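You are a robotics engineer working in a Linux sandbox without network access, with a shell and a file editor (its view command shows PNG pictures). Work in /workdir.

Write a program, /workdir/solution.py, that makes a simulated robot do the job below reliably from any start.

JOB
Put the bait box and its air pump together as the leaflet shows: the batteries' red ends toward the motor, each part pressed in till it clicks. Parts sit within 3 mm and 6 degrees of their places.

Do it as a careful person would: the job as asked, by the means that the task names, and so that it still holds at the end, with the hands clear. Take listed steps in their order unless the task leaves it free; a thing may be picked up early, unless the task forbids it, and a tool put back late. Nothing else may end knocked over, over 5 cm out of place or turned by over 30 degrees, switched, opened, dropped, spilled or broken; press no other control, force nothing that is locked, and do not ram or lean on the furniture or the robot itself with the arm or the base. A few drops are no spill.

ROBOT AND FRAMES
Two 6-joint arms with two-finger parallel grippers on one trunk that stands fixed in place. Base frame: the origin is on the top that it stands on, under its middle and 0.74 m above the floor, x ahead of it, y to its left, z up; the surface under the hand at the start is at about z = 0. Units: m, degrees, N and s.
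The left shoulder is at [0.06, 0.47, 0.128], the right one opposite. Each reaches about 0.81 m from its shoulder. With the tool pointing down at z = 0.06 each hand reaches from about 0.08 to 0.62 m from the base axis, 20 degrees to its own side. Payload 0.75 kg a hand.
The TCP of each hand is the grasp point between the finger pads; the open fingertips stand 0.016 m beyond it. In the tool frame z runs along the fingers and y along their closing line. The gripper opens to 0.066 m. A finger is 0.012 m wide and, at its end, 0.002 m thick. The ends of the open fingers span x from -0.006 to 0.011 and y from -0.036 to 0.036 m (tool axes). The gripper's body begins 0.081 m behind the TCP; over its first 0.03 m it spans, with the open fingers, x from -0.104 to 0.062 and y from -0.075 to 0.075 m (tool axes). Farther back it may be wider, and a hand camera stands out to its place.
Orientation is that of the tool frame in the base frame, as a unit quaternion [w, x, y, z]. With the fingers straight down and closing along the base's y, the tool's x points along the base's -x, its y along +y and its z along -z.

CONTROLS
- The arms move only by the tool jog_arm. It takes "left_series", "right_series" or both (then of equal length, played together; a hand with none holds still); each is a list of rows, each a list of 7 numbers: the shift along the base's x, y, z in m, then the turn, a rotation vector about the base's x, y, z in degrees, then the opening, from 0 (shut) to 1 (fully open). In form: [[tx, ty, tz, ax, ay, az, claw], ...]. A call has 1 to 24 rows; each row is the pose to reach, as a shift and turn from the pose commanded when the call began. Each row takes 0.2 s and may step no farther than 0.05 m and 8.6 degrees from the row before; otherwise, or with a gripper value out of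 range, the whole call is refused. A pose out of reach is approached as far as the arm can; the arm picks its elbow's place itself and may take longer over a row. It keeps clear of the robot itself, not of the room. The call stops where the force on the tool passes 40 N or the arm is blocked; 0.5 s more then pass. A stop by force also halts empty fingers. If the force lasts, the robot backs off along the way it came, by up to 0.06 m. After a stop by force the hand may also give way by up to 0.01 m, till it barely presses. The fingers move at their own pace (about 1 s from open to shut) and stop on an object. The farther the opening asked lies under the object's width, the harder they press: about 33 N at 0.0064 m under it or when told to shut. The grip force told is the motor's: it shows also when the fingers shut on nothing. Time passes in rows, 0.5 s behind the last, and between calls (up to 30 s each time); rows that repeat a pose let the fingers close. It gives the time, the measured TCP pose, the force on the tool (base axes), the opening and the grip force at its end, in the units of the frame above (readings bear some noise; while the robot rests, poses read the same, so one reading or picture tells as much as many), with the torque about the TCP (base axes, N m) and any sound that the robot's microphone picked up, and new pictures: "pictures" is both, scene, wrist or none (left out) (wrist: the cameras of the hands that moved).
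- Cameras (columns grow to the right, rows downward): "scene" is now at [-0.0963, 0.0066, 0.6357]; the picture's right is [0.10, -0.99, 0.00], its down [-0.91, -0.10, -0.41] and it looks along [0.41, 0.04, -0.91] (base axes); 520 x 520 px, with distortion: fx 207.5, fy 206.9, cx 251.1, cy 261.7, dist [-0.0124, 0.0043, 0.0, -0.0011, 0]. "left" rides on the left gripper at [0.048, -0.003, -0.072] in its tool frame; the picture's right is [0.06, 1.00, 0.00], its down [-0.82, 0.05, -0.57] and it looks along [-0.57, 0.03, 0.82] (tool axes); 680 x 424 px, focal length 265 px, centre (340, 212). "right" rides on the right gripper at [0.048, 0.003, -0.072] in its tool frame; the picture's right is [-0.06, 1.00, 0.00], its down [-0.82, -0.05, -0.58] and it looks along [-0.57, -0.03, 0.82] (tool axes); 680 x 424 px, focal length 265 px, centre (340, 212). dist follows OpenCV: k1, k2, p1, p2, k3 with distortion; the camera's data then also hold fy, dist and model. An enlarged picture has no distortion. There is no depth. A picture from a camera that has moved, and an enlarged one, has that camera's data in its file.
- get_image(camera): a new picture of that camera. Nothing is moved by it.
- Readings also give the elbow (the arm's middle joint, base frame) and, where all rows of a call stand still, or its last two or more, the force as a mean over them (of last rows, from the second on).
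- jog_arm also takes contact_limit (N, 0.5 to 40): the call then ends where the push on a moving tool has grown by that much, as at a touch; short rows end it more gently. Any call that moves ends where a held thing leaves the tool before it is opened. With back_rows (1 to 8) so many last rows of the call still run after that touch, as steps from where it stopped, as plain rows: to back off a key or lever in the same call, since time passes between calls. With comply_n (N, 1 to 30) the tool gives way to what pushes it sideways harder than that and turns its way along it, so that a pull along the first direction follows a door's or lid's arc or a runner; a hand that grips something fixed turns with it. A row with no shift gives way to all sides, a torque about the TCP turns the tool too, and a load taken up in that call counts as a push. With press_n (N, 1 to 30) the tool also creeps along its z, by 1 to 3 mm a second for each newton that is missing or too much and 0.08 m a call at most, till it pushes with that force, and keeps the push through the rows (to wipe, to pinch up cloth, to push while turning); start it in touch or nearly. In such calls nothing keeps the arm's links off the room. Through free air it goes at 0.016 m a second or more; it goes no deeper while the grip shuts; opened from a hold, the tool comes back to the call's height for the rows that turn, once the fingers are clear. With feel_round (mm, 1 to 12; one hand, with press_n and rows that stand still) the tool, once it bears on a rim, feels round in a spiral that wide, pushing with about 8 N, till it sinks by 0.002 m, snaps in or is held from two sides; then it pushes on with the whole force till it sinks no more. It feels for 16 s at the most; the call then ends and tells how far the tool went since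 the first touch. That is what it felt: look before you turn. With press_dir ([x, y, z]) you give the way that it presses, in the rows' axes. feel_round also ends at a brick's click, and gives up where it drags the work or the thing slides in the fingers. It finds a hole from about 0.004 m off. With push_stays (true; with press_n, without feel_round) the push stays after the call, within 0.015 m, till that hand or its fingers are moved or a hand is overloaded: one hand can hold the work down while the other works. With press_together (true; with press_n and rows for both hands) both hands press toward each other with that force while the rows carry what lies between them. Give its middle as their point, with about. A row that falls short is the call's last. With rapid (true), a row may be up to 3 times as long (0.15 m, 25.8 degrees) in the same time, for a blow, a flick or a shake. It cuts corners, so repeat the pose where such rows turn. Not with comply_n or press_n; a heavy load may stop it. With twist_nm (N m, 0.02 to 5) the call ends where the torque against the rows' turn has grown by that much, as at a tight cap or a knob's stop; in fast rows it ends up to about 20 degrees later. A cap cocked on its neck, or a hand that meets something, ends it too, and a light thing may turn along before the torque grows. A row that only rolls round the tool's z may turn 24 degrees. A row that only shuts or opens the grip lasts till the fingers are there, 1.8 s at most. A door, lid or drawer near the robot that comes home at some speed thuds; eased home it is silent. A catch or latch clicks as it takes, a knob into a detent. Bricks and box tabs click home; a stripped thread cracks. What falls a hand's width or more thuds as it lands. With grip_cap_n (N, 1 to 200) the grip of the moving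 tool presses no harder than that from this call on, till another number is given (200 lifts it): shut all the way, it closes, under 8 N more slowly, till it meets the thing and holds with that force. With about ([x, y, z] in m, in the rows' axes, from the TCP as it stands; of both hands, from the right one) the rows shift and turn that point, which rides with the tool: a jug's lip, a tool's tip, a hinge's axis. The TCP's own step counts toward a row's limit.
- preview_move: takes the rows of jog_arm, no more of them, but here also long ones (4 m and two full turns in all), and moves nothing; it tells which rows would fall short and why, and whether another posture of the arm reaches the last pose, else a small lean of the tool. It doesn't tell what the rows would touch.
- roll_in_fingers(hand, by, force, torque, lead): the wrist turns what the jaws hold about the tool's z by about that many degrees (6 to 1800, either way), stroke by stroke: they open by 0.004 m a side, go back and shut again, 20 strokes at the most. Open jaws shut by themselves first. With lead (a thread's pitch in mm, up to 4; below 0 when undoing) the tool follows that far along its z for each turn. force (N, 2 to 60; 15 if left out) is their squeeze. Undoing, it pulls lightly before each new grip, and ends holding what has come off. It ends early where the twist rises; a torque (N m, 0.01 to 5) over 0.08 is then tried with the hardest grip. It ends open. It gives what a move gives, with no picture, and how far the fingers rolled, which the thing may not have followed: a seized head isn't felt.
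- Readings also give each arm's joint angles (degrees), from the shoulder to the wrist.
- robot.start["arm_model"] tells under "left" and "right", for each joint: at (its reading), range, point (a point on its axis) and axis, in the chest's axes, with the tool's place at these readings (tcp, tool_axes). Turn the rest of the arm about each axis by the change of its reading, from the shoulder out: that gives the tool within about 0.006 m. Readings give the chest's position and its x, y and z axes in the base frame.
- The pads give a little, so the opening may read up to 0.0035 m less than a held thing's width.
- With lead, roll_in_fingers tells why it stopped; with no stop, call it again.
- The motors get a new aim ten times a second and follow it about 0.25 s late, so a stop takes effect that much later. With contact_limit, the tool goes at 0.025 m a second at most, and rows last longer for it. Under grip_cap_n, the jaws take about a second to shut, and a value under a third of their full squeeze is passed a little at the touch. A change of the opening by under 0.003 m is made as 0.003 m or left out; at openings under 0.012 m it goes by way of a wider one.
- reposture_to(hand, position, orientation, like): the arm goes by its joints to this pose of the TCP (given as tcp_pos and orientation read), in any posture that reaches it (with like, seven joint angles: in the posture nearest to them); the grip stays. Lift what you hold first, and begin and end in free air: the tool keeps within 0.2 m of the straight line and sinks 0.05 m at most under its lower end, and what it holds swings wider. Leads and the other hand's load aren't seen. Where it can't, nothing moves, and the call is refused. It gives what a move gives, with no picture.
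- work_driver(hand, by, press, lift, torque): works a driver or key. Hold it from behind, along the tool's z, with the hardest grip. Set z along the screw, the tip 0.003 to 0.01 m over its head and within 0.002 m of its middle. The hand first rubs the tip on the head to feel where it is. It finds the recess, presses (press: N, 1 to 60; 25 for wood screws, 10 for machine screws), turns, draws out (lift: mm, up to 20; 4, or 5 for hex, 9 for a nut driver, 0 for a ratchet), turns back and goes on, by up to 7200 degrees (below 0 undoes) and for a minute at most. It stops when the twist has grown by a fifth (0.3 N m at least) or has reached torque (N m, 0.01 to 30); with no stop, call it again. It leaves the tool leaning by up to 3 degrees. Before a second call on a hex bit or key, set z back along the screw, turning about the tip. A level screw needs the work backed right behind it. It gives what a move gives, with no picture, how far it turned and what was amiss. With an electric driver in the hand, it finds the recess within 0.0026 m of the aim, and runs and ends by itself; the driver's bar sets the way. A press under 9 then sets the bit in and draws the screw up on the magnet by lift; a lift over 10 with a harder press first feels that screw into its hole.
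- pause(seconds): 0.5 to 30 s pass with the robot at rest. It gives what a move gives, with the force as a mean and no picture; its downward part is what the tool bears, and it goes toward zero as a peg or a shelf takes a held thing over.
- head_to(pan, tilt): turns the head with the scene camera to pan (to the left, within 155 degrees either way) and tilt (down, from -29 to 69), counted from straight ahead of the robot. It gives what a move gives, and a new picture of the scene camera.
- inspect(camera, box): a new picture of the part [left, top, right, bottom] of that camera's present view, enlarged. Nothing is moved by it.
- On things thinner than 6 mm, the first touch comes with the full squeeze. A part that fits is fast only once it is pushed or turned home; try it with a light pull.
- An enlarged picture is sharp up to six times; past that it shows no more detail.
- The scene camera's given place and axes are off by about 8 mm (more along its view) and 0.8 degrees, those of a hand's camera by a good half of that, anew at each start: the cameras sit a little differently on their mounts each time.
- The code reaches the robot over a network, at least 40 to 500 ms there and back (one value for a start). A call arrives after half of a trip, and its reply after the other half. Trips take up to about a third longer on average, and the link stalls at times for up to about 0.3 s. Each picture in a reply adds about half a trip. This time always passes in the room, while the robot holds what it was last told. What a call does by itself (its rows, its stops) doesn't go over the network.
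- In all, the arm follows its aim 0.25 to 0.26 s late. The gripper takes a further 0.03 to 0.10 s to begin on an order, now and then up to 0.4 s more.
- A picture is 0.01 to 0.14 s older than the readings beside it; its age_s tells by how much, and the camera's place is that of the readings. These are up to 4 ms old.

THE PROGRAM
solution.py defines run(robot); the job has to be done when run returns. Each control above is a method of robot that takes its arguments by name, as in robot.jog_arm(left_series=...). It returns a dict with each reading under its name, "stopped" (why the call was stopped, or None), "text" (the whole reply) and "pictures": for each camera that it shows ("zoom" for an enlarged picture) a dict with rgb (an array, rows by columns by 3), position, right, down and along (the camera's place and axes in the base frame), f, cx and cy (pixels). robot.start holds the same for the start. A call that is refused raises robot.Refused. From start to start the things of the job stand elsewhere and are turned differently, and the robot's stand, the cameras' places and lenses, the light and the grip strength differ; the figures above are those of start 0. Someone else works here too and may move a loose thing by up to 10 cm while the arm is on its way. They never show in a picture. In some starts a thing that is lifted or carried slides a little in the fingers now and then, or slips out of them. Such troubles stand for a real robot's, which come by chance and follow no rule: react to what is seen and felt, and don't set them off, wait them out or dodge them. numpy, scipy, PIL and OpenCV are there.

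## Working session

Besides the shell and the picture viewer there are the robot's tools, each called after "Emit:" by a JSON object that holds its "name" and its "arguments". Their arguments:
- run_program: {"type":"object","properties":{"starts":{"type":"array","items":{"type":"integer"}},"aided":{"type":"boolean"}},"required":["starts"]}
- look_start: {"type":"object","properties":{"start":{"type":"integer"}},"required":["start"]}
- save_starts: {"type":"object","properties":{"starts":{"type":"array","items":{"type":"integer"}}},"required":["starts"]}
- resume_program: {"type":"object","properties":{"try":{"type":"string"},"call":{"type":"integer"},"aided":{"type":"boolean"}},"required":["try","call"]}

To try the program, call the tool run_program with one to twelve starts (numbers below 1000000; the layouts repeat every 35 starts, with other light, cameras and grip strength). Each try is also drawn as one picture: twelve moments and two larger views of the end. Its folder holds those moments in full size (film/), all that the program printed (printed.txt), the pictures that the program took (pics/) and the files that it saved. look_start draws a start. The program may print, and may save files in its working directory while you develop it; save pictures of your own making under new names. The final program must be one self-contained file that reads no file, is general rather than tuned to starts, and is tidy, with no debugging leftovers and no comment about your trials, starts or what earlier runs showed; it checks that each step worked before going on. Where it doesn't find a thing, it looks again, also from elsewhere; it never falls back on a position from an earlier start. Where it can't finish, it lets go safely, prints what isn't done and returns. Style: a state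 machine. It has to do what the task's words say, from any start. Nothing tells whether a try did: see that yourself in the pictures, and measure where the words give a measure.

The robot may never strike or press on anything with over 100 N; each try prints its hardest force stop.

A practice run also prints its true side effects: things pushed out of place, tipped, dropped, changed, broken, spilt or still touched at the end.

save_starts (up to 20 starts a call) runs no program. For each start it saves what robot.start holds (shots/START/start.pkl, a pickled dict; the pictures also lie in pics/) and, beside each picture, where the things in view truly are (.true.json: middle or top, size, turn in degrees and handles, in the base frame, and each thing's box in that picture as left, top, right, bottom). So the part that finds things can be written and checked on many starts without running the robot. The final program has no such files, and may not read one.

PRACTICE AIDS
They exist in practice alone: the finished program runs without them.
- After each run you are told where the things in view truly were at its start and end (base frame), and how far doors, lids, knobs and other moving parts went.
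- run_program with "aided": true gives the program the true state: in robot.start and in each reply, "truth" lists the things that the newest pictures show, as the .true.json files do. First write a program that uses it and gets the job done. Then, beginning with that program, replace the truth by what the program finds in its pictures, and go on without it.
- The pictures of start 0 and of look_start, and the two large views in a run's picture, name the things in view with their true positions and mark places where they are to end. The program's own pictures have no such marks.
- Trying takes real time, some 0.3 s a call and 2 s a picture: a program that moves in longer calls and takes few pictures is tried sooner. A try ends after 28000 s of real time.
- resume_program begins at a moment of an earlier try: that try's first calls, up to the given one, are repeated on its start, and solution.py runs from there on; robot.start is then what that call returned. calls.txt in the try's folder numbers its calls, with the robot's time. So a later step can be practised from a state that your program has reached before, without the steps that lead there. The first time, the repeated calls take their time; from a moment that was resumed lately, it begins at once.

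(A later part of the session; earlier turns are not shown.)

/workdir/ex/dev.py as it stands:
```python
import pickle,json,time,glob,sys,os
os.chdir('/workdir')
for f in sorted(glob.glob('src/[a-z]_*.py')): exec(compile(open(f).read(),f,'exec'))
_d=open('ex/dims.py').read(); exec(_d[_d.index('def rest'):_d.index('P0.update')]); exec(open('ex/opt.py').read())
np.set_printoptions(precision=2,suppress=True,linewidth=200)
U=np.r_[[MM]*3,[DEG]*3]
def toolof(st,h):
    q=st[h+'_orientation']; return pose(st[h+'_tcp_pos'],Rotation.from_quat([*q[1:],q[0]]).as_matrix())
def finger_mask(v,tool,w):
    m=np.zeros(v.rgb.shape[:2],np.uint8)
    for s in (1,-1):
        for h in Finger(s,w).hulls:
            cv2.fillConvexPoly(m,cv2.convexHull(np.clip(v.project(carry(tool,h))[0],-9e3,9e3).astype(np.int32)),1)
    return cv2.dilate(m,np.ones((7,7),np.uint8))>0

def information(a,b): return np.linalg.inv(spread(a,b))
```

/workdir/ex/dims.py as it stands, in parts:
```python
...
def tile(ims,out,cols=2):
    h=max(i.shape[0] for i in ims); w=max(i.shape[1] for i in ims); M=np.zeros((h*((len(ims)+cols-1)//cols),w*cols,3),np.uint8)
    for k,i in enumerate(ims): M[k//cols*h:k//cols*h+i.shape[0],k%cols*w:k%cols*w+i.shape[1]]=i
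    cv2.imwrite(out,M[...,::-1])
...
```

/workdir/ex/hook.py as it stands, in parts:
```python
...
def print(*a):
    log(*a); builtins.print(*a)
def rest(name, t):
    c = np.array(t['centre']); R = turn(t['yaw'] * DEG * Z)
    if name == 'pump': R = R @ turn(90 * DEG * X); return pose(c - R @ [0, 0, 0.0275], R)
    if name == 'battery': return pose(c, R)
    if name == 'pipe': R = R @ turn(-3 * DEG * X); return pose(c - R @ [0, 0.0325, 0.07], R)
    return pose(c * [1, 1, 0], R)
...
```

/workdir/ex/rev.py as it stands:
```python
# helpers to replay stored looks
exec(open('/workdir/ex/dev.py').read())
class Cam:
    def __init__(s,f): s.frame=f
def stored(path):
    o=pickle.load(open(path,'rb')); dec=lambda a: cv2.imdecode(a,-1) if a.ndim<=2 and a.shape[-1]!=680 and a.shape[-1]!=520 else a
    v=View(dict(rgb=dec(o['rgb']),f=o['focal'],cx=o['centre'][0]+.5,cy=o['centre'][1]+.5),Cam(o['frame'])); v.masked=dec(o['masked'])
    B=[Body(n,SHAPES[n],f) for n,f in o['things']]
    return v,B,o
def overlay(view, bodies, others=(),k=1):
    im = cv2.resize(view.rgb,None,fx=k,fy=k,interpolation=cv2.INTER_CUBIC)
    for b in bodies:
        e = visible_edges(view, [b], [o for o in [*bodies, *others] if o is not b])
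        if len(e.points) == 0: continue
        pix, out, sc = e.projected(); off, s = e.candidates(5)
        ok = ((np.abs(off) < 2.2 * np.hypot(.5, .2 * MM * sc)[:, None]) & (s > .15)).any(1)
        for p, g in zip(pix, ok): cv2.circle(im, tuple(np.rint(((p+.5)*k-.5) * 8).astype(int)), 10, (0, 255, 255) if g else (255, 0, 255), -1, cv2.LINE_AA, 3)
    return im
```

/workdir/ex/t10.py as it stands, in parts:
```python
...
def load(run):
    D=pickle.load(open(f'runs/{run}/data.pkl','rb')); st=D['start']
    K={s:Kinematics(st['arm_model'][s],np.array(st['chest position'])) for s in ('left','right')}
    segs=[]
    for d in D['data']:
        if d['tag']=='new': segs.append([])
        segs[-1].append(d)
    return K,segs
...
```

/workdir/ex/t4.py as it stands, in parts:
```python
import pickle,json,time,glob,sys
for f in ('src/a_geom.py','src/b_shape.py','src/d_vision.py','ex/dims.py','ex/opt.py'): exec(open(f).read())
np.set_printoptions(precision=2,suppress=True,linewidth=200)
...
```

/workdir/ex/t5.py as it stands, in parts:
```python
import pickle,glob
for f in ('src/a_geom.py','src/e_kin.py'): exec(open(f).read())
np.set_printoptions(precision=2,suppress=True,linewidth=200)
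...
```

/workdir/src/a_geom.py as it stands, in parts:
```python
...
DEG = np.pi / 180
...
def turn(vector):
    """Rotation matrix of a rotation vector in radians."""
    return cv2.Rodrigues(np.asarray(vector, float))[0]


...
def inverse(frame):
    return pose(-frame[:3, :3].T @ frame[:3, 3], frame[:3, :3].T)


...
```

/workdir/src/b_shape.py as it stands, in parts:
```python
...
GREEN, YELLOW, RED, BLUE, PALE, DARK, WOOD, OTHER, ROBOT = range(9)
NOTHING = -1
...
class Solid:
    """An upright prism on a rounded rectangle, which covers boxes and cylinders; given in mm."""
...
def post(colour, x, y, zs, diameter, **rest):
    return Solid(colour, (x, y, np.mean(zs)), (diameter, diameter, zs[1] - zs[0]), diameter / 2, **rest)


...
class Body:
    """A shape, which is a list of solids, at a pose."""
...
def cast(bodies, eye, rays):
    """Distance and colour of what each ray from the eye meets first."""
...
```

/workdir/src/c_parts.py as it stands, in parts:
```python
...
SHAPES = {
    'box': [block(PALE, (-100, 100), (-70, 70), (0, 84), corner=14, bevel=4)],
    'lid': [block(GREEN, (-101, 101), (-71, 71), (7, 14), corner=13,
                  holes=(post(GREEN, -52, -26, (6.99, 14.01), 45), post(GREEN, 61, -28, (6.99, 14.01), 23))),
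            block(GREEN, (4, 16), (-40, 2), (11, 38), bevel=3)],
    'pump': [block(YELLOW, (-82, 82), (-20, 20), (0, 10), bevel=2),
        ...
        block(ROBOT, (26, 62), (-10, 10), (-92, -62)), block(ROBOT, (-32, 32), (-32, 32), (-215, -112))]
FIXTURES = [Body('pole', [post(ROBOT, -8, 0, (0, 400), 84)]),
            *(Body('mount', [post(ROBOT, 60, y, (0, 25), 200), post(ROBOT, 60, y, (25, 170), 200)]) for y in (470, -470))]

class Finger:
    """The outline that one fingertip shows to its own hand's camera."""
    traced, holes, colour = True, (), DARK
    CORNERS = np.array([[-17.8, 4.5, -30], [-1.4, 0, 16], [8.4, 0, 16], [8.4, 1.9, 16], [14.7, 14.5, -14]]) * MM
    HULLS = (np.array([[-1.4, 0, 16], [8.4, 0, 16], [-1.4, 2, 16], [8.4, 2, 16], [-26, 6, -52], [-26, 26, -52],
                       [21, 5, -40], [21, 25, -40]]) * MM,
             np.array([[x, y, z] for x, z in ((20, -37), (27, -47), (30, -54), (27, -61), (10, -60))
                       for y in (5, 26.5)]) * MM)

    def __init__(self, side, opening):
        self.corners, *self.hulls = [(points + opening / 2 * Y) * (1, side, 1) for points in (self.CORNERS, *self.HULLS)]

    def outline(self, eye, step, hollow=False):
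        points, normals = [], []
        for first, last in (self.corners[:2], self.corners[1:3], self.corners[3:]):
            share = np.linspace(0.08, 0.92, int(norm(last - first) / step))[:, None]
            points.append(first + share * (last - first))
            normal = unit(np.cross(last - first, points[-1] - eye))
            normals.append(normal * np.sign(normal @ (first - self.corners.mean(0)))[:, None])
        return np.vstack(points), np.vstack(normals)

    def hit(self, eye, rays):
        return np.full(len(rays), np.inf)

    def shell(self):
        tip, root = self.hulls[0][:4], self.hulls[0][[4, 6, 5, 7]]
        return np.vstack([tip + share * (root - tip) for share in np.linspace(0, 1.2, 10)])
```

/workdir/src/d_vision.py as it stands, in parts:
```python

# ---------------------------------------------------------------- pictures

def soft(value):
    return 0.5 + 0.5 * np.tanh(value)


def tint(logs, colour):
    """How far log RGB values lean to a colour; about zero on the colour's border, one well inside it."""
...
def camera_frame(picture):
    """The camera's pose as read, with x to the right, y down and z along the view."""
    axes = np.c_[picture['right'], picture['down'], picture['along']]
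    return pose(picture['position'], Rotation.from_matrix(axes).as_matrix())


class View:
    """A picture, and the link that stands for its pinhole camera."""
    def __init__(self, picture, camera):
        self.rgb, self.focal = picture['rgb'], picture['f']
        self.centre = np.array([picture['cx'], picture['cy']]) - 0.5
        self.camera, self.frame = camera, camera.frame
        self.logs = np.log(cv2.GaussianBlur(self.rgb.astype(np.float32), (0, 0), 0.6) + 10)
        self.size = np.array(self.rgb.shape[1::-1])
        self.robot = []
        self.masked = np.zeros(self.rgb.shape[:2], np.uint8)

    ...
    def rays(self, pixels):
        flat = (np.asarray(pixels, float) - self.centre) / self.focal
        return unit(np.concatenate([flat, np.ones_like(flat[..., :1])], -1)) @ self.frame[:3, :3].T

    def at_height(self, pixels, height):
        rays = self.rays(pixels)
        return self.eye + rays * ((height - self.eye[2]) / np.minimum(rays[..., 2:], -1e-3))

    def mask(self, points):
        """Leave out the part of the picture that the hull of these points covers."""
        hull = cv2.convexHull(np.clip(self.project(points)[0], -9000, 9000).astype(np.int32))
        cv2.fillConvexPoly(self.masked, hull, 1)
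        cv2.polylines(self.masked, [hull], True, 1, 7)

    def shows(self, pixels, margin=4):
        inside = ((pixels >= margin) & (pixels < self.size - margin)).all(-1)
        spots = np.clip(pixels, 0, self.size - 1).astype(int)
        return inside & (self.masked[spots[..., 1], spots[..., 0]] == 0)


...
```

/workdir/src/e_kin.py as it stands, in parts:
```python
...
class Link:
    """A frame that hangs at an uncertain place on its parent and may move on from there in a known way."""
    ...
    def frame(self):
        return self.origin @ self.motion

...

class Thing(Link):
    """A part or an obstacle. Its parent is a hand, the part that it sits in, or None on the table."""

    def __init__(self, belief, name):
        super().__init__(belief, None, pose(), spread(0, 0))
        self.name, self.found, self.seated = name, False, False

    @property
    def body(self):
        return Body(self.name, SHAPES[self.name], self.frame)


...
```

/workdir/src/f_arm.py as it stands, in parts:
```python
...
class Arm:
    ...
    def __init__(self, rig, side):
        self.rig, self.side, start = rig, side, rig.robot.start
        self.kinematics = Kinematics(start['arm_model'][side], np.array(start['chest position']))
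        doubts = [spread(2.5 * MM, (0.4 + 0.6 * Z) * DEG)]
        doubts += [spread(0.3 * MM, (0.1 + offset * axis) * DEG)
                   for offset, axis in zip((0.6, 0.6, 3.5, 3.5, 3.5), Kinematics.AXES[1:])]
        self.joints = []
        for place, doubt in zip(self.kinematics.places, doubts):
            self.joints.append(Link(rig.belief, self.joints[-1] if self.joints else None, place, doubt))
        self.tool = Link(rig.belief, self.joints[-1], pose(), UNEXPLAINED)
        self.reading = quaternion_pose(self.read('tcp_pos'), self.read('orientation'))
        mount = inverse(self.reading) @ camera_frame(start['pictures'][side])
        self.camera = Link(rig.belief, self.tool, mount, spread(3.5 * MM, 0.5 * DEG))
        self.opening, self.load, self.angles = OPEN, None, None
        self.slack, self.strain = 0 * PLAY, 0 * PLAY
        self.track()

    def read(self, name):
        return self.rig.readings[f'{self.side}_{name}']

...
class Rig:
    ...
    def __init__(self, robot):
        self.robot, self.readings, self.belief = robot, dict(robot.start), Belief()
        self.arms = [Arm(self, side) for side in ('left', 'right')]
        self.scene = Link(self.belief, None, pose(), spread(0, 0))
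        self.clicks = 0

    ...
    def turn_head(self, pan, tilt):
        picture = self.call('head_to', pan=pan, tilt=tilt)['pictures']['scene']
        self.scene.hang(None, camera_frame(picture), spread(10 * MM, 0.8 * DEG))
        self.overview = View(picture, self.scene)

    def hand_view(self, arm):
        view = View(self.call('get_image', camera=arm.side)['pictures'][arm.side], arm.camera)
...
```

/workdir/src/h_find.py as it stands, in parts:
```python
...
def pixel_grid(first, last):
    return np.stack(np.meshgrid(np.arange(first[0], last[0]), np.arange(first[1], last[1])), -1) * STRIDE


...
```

View /workdir/v/a.png

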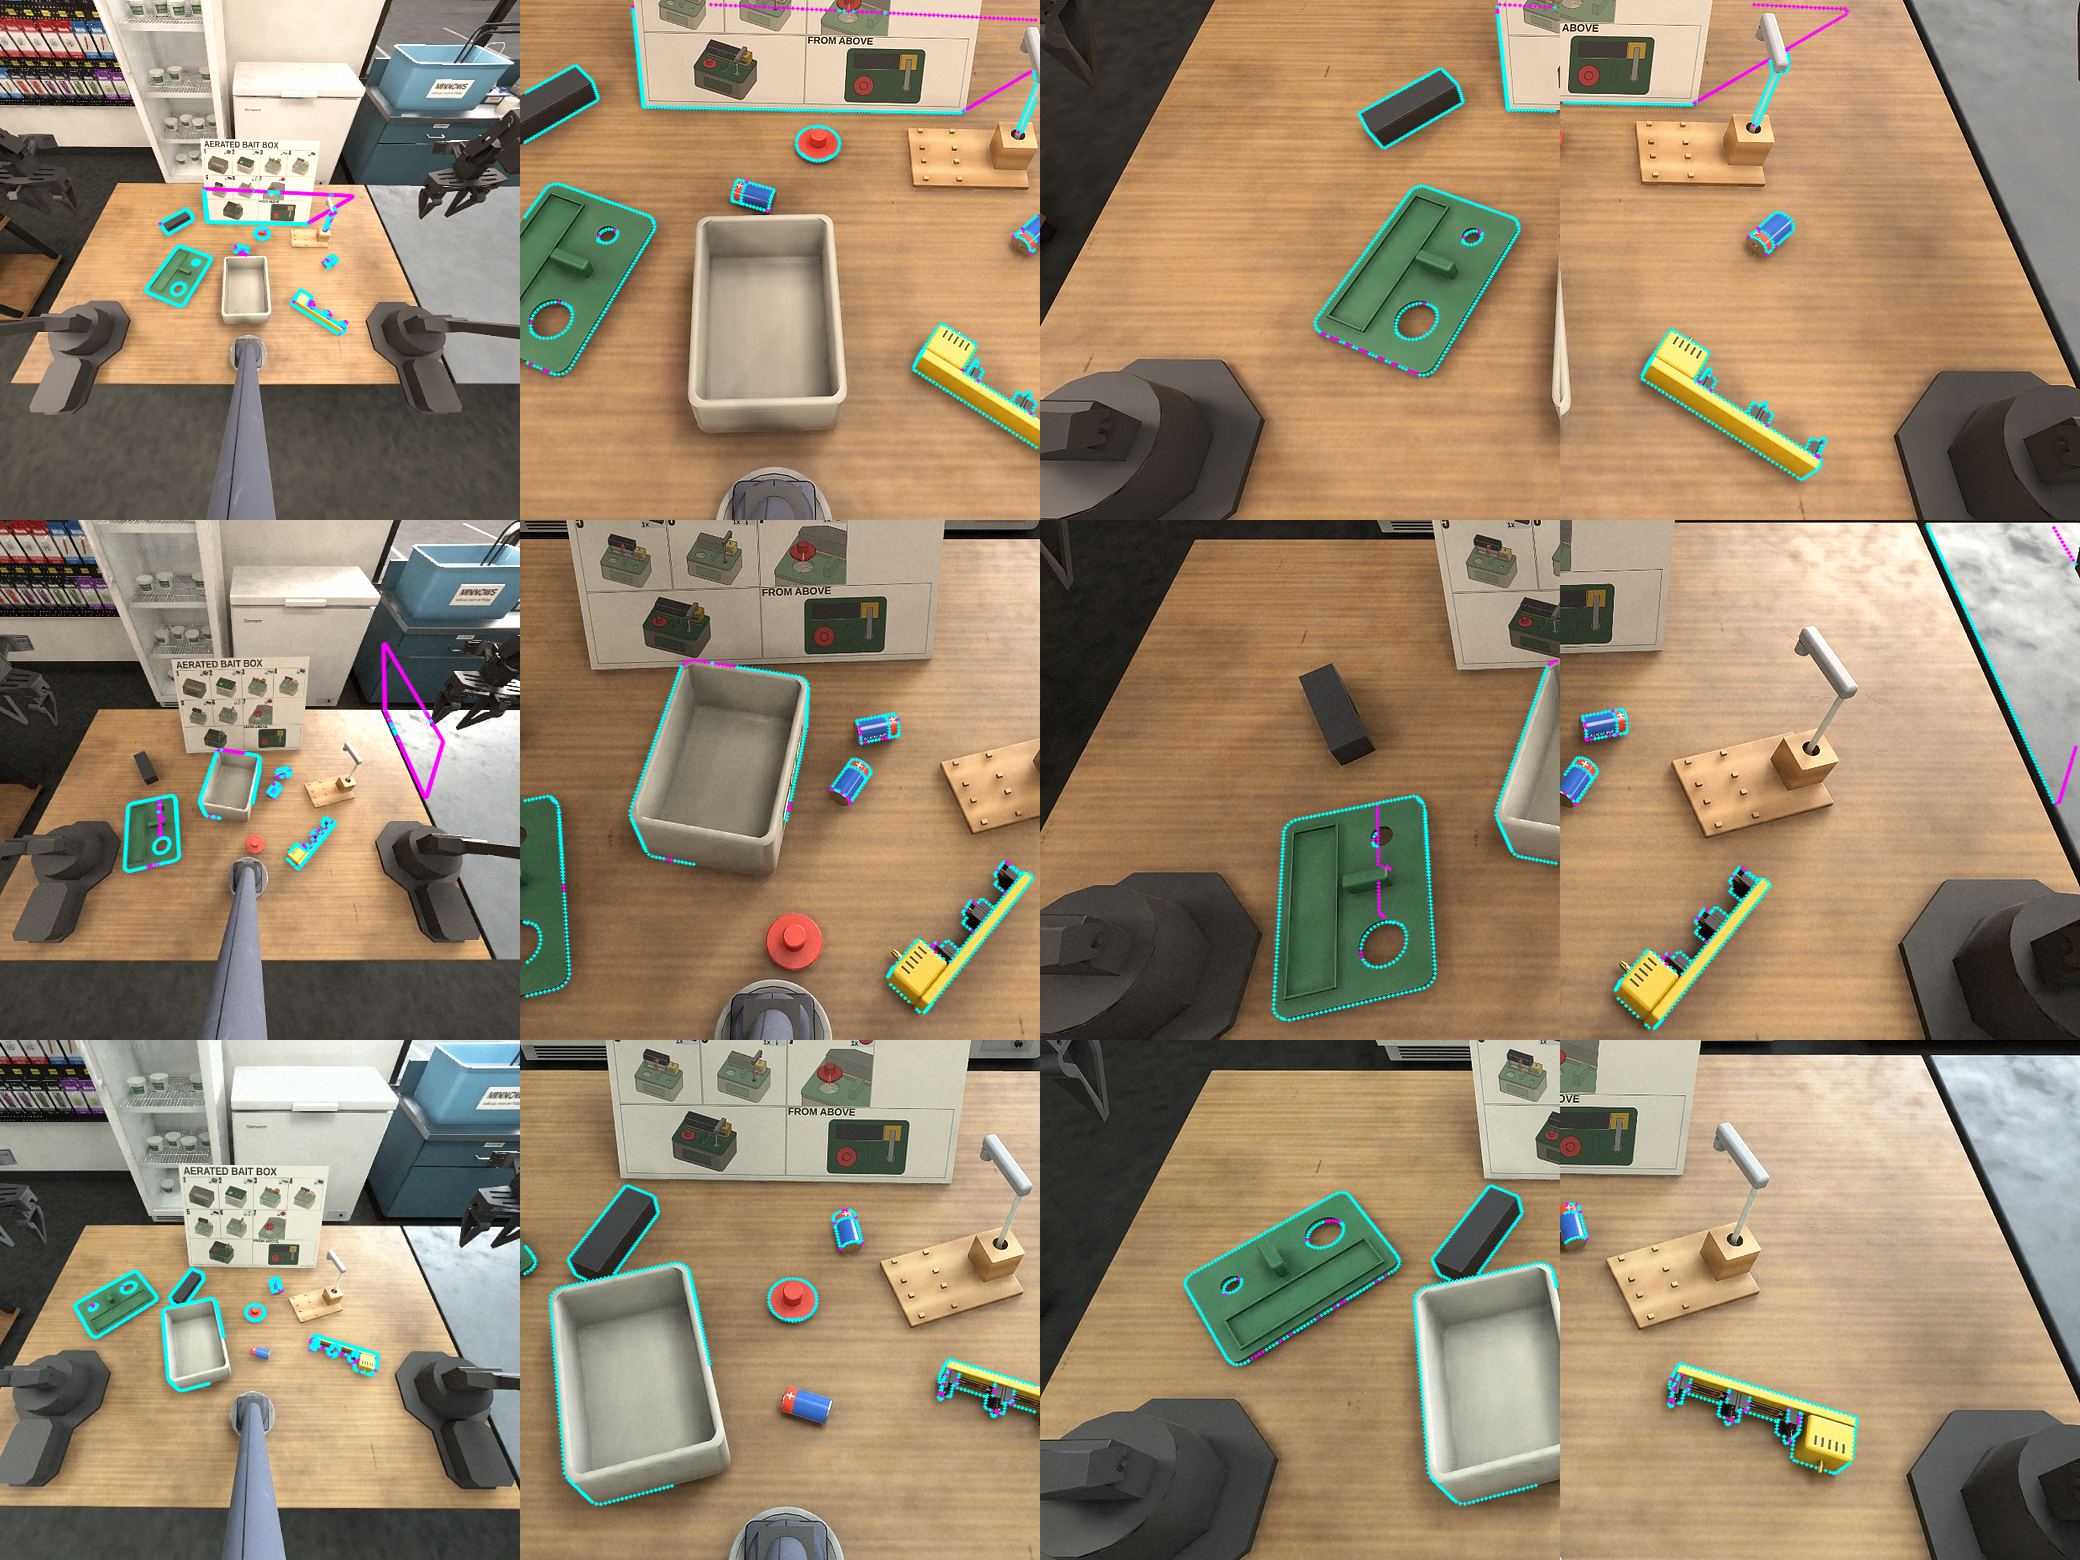

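```bash
cd /workdir && cat > ex/t18.py <<'E'
exec(open('/workdir/ex/rev.py').read())
def unpack(r): r=dict(r); r['pictures']={k:{**p,'rgb':cv2.imdecode(p['rgb'],-1)} for k,p in r['pictures'].items()}; return r
for s in range(12):
    st,tape=pickle.load(open(f'runs/015_start{s}/tape.pkl','rb')); tape=[unpack(r) for c,r in tape]
    T=[Body(NAMES[t['name']],SHAPES[NAMES[t['name']]],rest(NAMES[t['name']],t)) for t in tape[0]['truth'] if t['name'] in NAMES]
    row=[]
    for ks in ((1,2,3),(4,5,6),(7,8,9)):
        acc={}
        for k in ks:
            r=tape[k]; cam,p=list(r['pictures'].items())[0]; v=View(p,Cam(camera_frame(p)))
            if cam!='zoom': v.masked=finger_mask(v,toolof(r,cam),r[cam+'_grip_width']).astype(np.uint8)
            px=pixel_grid((0,0),v.size//2); L=v.logs[px[...,1],px[...,0]]; rays=v.rays(px)
            col=cast(T,v.eye,rays.reshape(-1,3))[1].reshape(px.shape[:2]); sp=v.at_height(px,0)
            ok=v.shows(px)
            col[(col==NOTHING)&(sp[...,0]>.08)&(sp[...,0]<.45)&(abs(sp[...,1])<.35)&(rays[...,2]<-.5)]=WOOD
            for c in (WOOD,PALE,DARK,GREEN):
                m=cv2.erode(((col==c)&ok).astype(np.uint8),np.ones((7,7)))>0
                acc.setdefault(c,[]).append(L[m])
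        f=lambda L:(np.median(np.c_[L[:,0]-L[:,1],L[:,2]-L[:,1],L.max(1)],0) if len(L) else np.full(3,np.nan))
        w=f(np.vstack(acc[WOOD])); row.append('W%s P%s D%s'%(w,f(np.vstack(acc[PALE]))-w,f(np.vstack(acc[DARK]))-w))
    print(s,' | '.join(row))
E
python3 ex/t18.py; ls runs/013_start10 | head -20; ls runs/013_start10/film
```

```text
calls.txt
film
film.png
log.txt
o001.jpg
o001.pkl
o002.jpg
o002.pkl
o003.jpg
o003.pkl
o004.jpg
o004.pkl
o005.jpg
o005.pkl
o006.jpg
o006.pkl
o007.jpg
o007.pkl
o008.jpg
o008.pkl
00_0s.png
01_25s.png
02_71s.png
03_93s.png
04_115s.png
05_149s.png
06_214s.png
07_266s.png
08_332s.png
09_410s.png
10_566s.png
11_646s.pngTraceback (most recent call last):
  File "/workdir/ex/t18.py", line 11, in <module>
    if cam!='zoom': v.masked=finger_mask(v,toolof(r,cam),r[cam+'_grip_width']).astype(np.uint8)
                                           ~~~~~~^^^^^^^
  File "<string>", line 8, in toolof
KeyError: 'left_orientation'
```

```bash
cd /workdir && python3 - <<'E'
s=open('ex/t18.py').read()
s=s.replace("toolof(r,cam),r[cam+'_grip_width']","v.frame@inverse(camera_frame(st['pictures'][cam]))@toolof(st,cam),.066")
open('ex/t18.py','w').write(s)
E
python3 ex/t18.py
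```

```text
0 W[ 0.26 -0.33  5.34] P[-0.17  0.21 -0.11] D[-0.2   0.3  -0.87] | W[ 0.19 -0.29  5.51] P[-0.15  0.17 -0.21] D[-0.19  0.27 -0.82] | W[ 0.26 -0.34  5.43] P[-0.17  0.2  -0.12] D[ 0.01 -0.02 -0.04]
1 W[ 0.24 -0.32  5.18] P[-0.17  0.19 -0.24] D[-0.19  0.28 -0.99] | W[ 0.24 -0.31  5.12] P[-0.17  0.18 -0.23] D[-0.2   0.28 -0.79] | W[ 0.29 -0.39  4.96] P[-0.18  0.23 -0.15] D[-0.01  0.01 -0.06]
2 W[ 0.19 -0.34  5.07] P[-0.18  0.19 -0.15] D[-0.12  0.21 -0.91] | W[ 0.23 -0.36  5.25] P[-0.16  0.18 -0.12] D[-0.19  0.28 -0.86] | W[ 0.21 -0.37  5.08] P[-0.19  0.23 -0.04] D[-0.1   0.16 -0.75]
3 W[ 0.17 -0.28  5.26] P[-0.17  0.19 -0.05] D[-0.2   0.28 -0.84] | W[ 0.2  -0.27  5.41] P[-0.16  0.18 -0.05] D[-0.19  0.25 -0.56] | W[ 0.22 -0.32  5.39] P[-0.19  0.25 -0.02] D[-0.2  0.3 -0.8]
4 W[ 0.22 -0.3   5.16] P[-0.17  0.2  -0.19] D[-0.2   0.29 -0.89] | W[ 0.19 -0.27  5.16] P[-0.17  0.18 -0.16] D[-0.19  0.28 -0.69] | W[ 0.24 -0.31  5.19] P[-0.18  0.22 -0.05] D[-0.16  0.23 -0.74]
5 W[ 0.21 -0.3   5.2 ] P[-0.17  0.2  -0.15] D[-0.2   0.3  -0.86] | W[ 0.22 -0.28  5.44] P[-0.15  0.12 -0.36] D[-0.2   0.28 -0.78] | W[ 0.22 -0.32  5.29] P[-0.17  0.21 -0.02] D[ 0.01 -0.01  0.01]
6 W[ 0.17 -0.26  5.11] P[-0.18  0.2  -0.14] D[-0.21  0.29 -0.85] | W[ 0.14 -0.21  5.25] P[-0.18  0.21 -0.09] D[-0.12  0.23 -0.79] | W[ 0.14 -0.25  5.12] P[-0.18  0.22  0.07] D[-0.13  0.25 -1.19]
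7 W[ 0.21 -0.3   4.98] P[-0.18  0.18 -0.17] D[-0.21  0.28 -0.89] | W[ 0.21 -0.3   5.19] P[-0.16  0.18  0.01] D[ 0.    0.03 -0.27] | W[ 0.2  -0.27  5.1 ] P[-0.18  0.21 -0.12] D[-0.08  0.15 -0.9 ]
8 W[ 0.2  -0.32  5.25] P[-0.17  0.19 -0.09] D[-0.2   0.27 -0.88] | W[ 0.23 -0.31  5.37] P[-0.16  0.14 -0.35] D[-0.16  0.24 -0.75] | W[ 0.23 -0.33  5.25] P[-0.18  0.22 -0.09] D[-0.12  0.22 -1.24]
9 W[ 0.32 -0.36  5.22] P[-0.18  0.2  -0.05] D[-0.21  0.29 -0.82] | W[ 0.21 -0.3   5.22] P[-0.16  0.17 -0.37] D[-0.2   0.27 -0.58] | W[ 0.15 -0.29  5.23] P[-0.18  0.23 -0.1 ] D[-0.21  0.32 -0.76]
10 W[ 0.19 -0.27  5.2 ] P[-0.17  0.2  -0.15] D[-0.2   0.29 -0.83] | W[ 0.17 -0.23  5.33] P[-0.15  0.16 -0.17] D[-0.18  0.24 -0.75] | W[ 0.2  -0.27  5.25] P[-0.17  0.2  -0.04] D[-0.07  0.15 -1.08]
11 W[ 0.2  -0.28  5.24] P[-0.17  0.19 -0.1 ] D[-0.2   0.27 -0.92] | W[ 0.21 -0.28  5.48] P[-0.16  0.18 -0.12] D[-0.19  0.25 -0.56] | W[ 0.19 -0.31  5.43] P[-0.17  0.21 -0.1 ] D[-0.2   0.28 -0.78]
```

View /workdir/runs/013_start10/film.png

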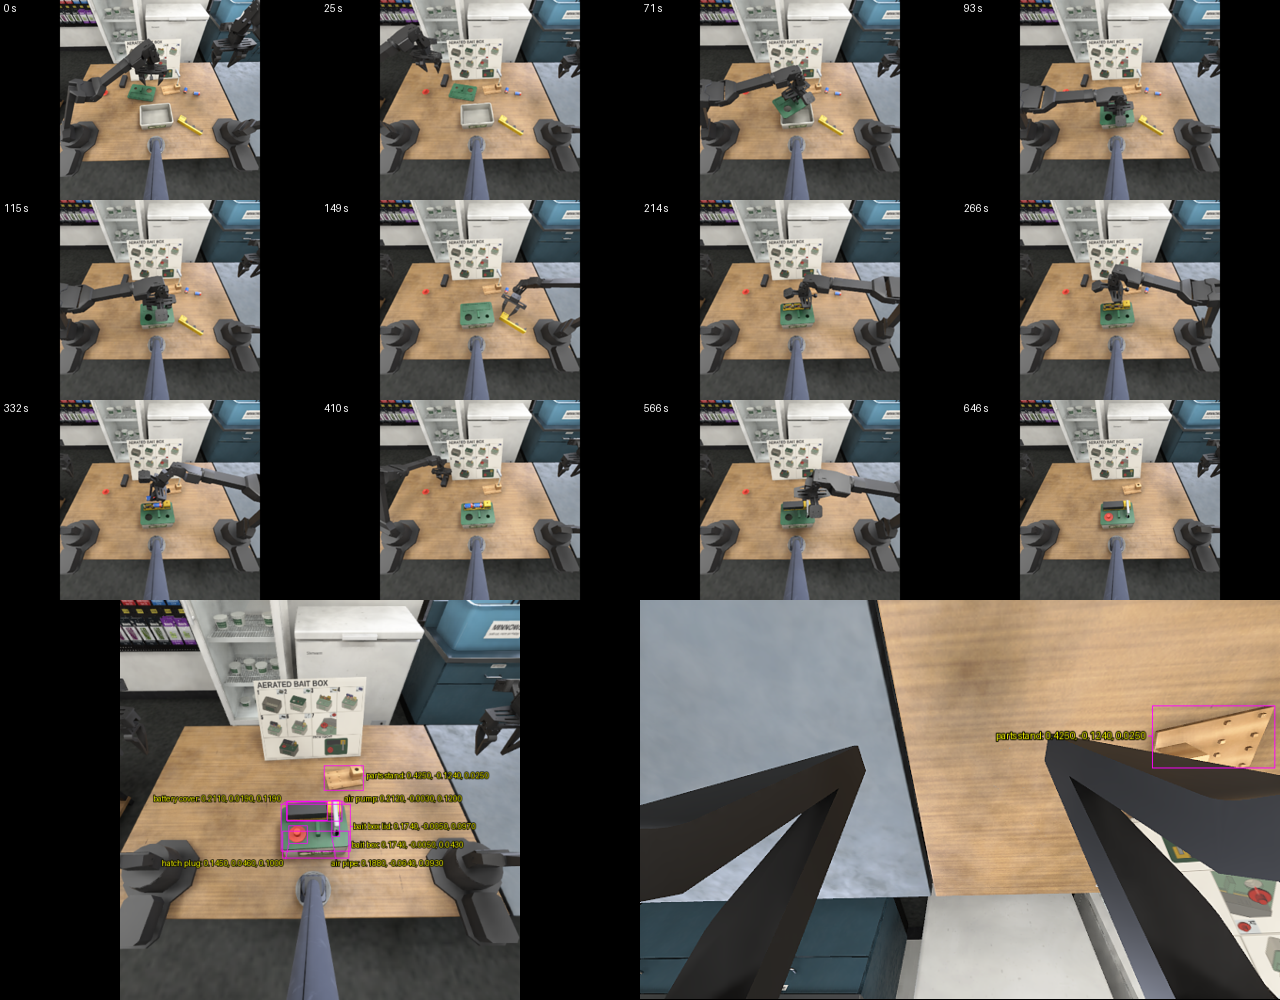

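```bash
cd /workdir && cat > ex/t19.py <<'E'
exec(open('/workdir/ex/rev.py').read())
def unpack(r): r=dict(r); r['pictures']={k:{**p,'rgb':cv2.imdecode(p['rgb'],-1)} for k,p in r['pictures'].items()}; return r
POLE=[Body('pole',[post(ROBOT,0,0,(0,45),100),Solid(ROBOT,(-65,0,300),(56,56,620),corner=8,axes=turn(-12*DEG*Y))])]
ims=[]
for s,k in ((4,0),(4,1),(4,4),(4,7),(4,8),(3,5),(5,8),(7,5)):
    st,tape=pickle.load(open(f'runs/015_start{s}/tape.pkl','rb')); r=unpack(tape[k][1]); p=list(r['pictures'].values())[0]; v=View(p,Cam(camera_frame(p)))
    px=np.stack(np.meshgrid(np.arange(v.size[0]),np.arange(v.size[1])),-1)
    m=(cast(POLE+FIXTURES[1:],v.eye,v.rays(px).reshape(-1,3))[1]==ROBOT).reshape(px.shape[:2]).astype(np.uint8)
    im=v.rgb.copy(); im[cv2.morphologyEx(m,cv2.MORPH_GRADIENT,np.ones((2,2)))>0]=(255,0,255); ims.append(im)
tile(ims,'v/a.png',3)
E
python3 ex/t19.py
```

```text
(no output)
```

View /workdir/v/a.png

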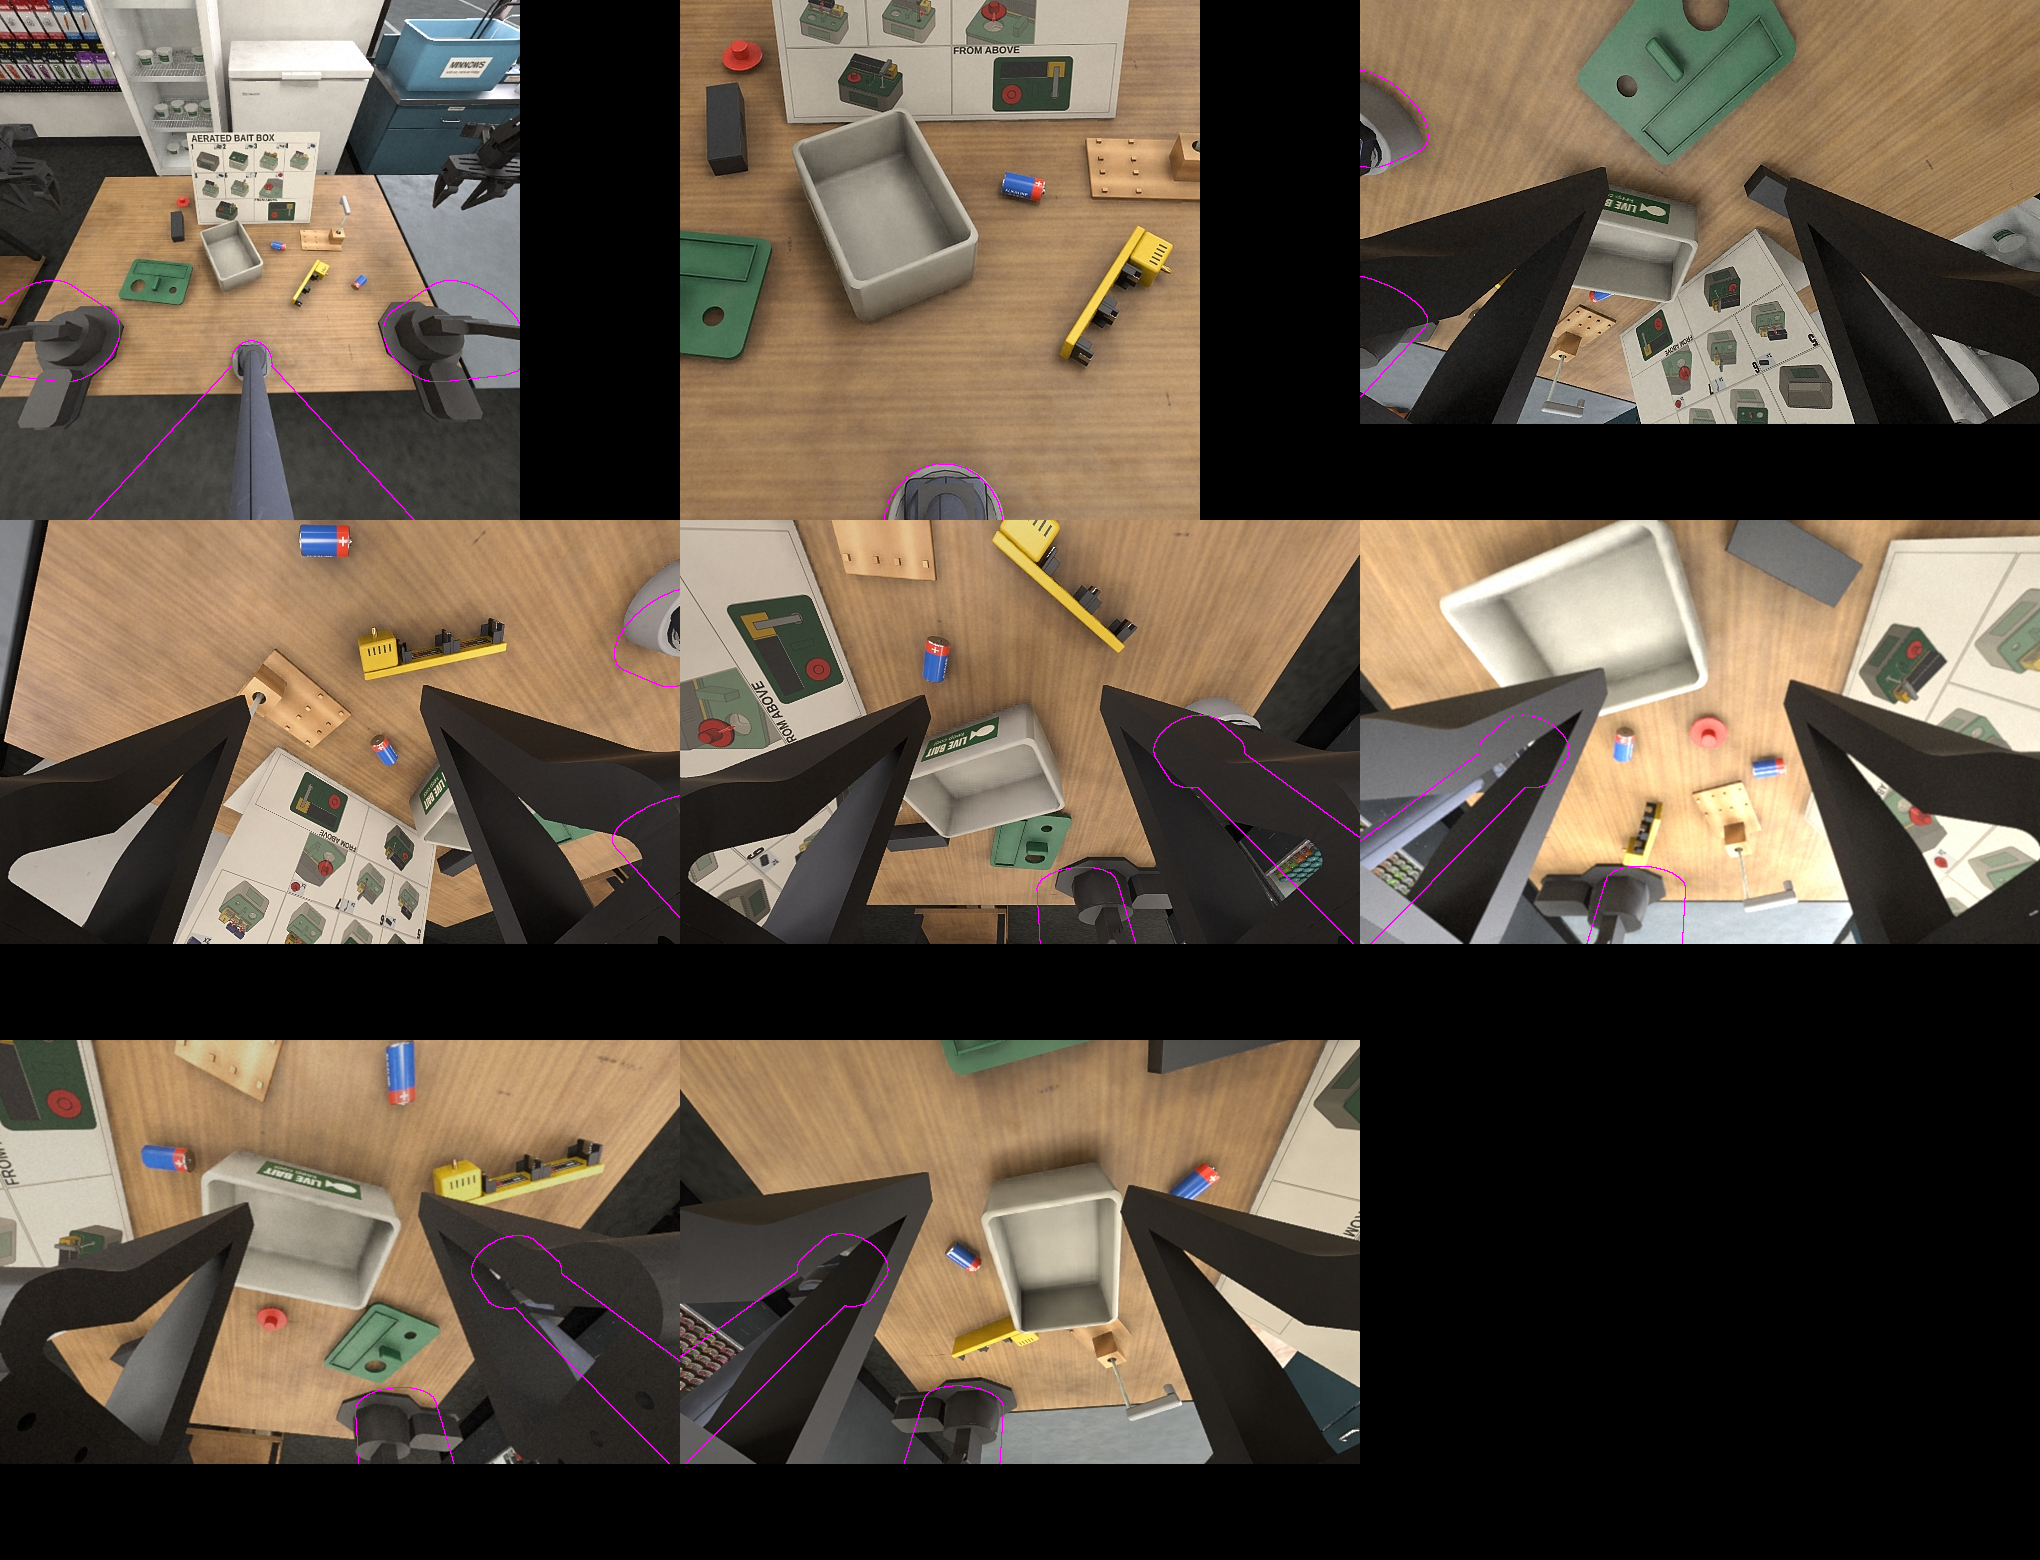

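```bash
cd /workdir && python3 - <<'E'
s=open('src/c_parts.py').read()
a=s.index("FIXTURES = ["); b=s.index("class Finger")
s=s[:a]+'''FIXTURES = [Body('pole', [post(ROBOT, 0, 0, (0, 50), 100), Solid(ROBOT, (-85, 0, 210), (64, 64, 440), axes=turn(-22 * DEG * Y))]),
            *(Body('mount', [post(ROBOT, 45, y, (0, 12), 240), post(ROBOT, 60, y, (12, 170), 200)]) for y in (470, -470))]


'''+s[b:]
open('src/c_parts.py','w').write(s)
s=open('src/d_vision.py').read()
s=s.replace('''# ---------------------------------------------------------------- pictures

''','''# ---------------------------------------------------------------- pictures

TABLE_COLOUR = np.array([5.22, 5.01, 4.71])
WORK_AREA = np.array([[-0.04, -0.55], [0.74, 0.62]])


''')
s=s.replace('''(0, 0), 0.6) + 10)
''','''(0, 0), 0.6) + 10) - camera.colour_cast
''')
s=s.replace('''    def mask(self, points):''','''    def grid(self, stride, first=(0, 0), last=None):
        """Pixels a stride apart, from a first cell of the grid to a last one."""
        last = self.size // stride if last is None else last
        return np.stack(np.meshgrid(*map(np.arange, first, last)), -1) * stride

    def over_table(self, pixels, height=0.0):
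        spots = self.at_height(pixels, height)[..., :2]
        return self.shows(pixels) & ((spots > WORK_AREA[0]) & (spots < WORK_AREA[1])).all(-1)

    def balance(self):
        """Learn the camera's brightness and colour cast from the wood of the table."""
        pixels = self.grid(4)
        pixels = pixels[self.over_table(pixels) & (self.rays(pixels)[..., 2] < -0.6)]
        logs = self.logs[pixels[:, 1], pixels[:, 0]]
        wood = logs[logs[:, 0] - logs[:, 2] > 0.28]
        if len(wood) > 200:
            cast = (np.median(wood, 0) - TABLE_COLOUR).astype(np.float32)
            self.logs, self.camera.colour_cast = self.logs - cast, self.camera.colour_cast + cast

    def mask(self, points):''')
open('src/d_vision.py','w').write(s)
s=open('src/e_kin.py').read()
s=s.replace('''class Thing(Link):''','''class Camera(Link):
    colour_cast = 0


class Thing(Link):''')
open('src/e_kin.py','w').write(s)
s=open('src/f_arm.py').read()
s=s.replace("self.camera = Link(","self.camera = Camera(").replace("self.scene = Link(","self.scene = Camera(")
s=s.replace("        self.overview = View(picture, self.scene)\n","        self.overview = View(picture, self.scene)\n        self.overview.balance()\n")
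open('src/f_arm.py','w').write(s)
s=open('ex/rev.py').read()
s=s.replace("class Cam:\n","def unpack(r): r=dict(r); r['pictures']={k:{**p,'rgb':cv2.imdecode(p['rgb'],-1)} for k,p in r['pictures'].items()}; return r\nclass Cam:\n    colour_cast=0\n")
open('ex/rev.py','w').write(s)
E
cat > ex/t20.py <<'E'
exec(open('/workdir/ex/rev.py').read())
ims=[]
for s,k in ((0,1),(0,3),(1,3),(3,3),(8,3),(10,3),(3,5),(7,7)):
    st,tape=pickle.load(open(f'runs/015_start{s}/tape.pkl','rb'))
    def view(k):
        r=unpack(tape[k][1]); cam,p=list(r['pictures'].items())[0]; return cam,p
    k0=0 if k<4 else 4 if k<7 else 7
    cam,p=view(k0); c=Cam(camera_frame(p)); v=View(p,c)
    if k0: v.masked=finger_mask(v,v.frame@inverse(camera_frame(st['pictures'][cam]))@toolof(st,cam),.066).astype(np.uint8)
    v.balance(); cam,p=view(k); c.frame=camera_frame(p); v=View(p,c); print(s,c.colour_cast)
    ch=v.logs[...,0]-v.logs[...,2]
    im=cv2.applyColorMap(np.clip((ch+.1)/.8*255,0,255).astype(np.uint8),cv2.COLORMAP_TURBO)[...,::-1]
    ims+=[v.rgb[:,-520:],im[:,-520:]]
tile([cv2.resize(i,None,fx=.75,fy=.75,interpolation=cv2.INTER_AREA) for i in ims],'v/a.png',4)
E
python3 ex/t20.py
```

```text
0 [0.26 0.22 0.19]
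0 [0.26 0.22 0.19]
1 [ 0.   -0.04 -0.09]
3 [0.12 0.15 0.15]
8 [0.16 0.16 0.11]
10 [0.08 0.1  0.12]
3 [0.07 0.07 0.06]
7 [-0.07 -0.06 -0.06]
```

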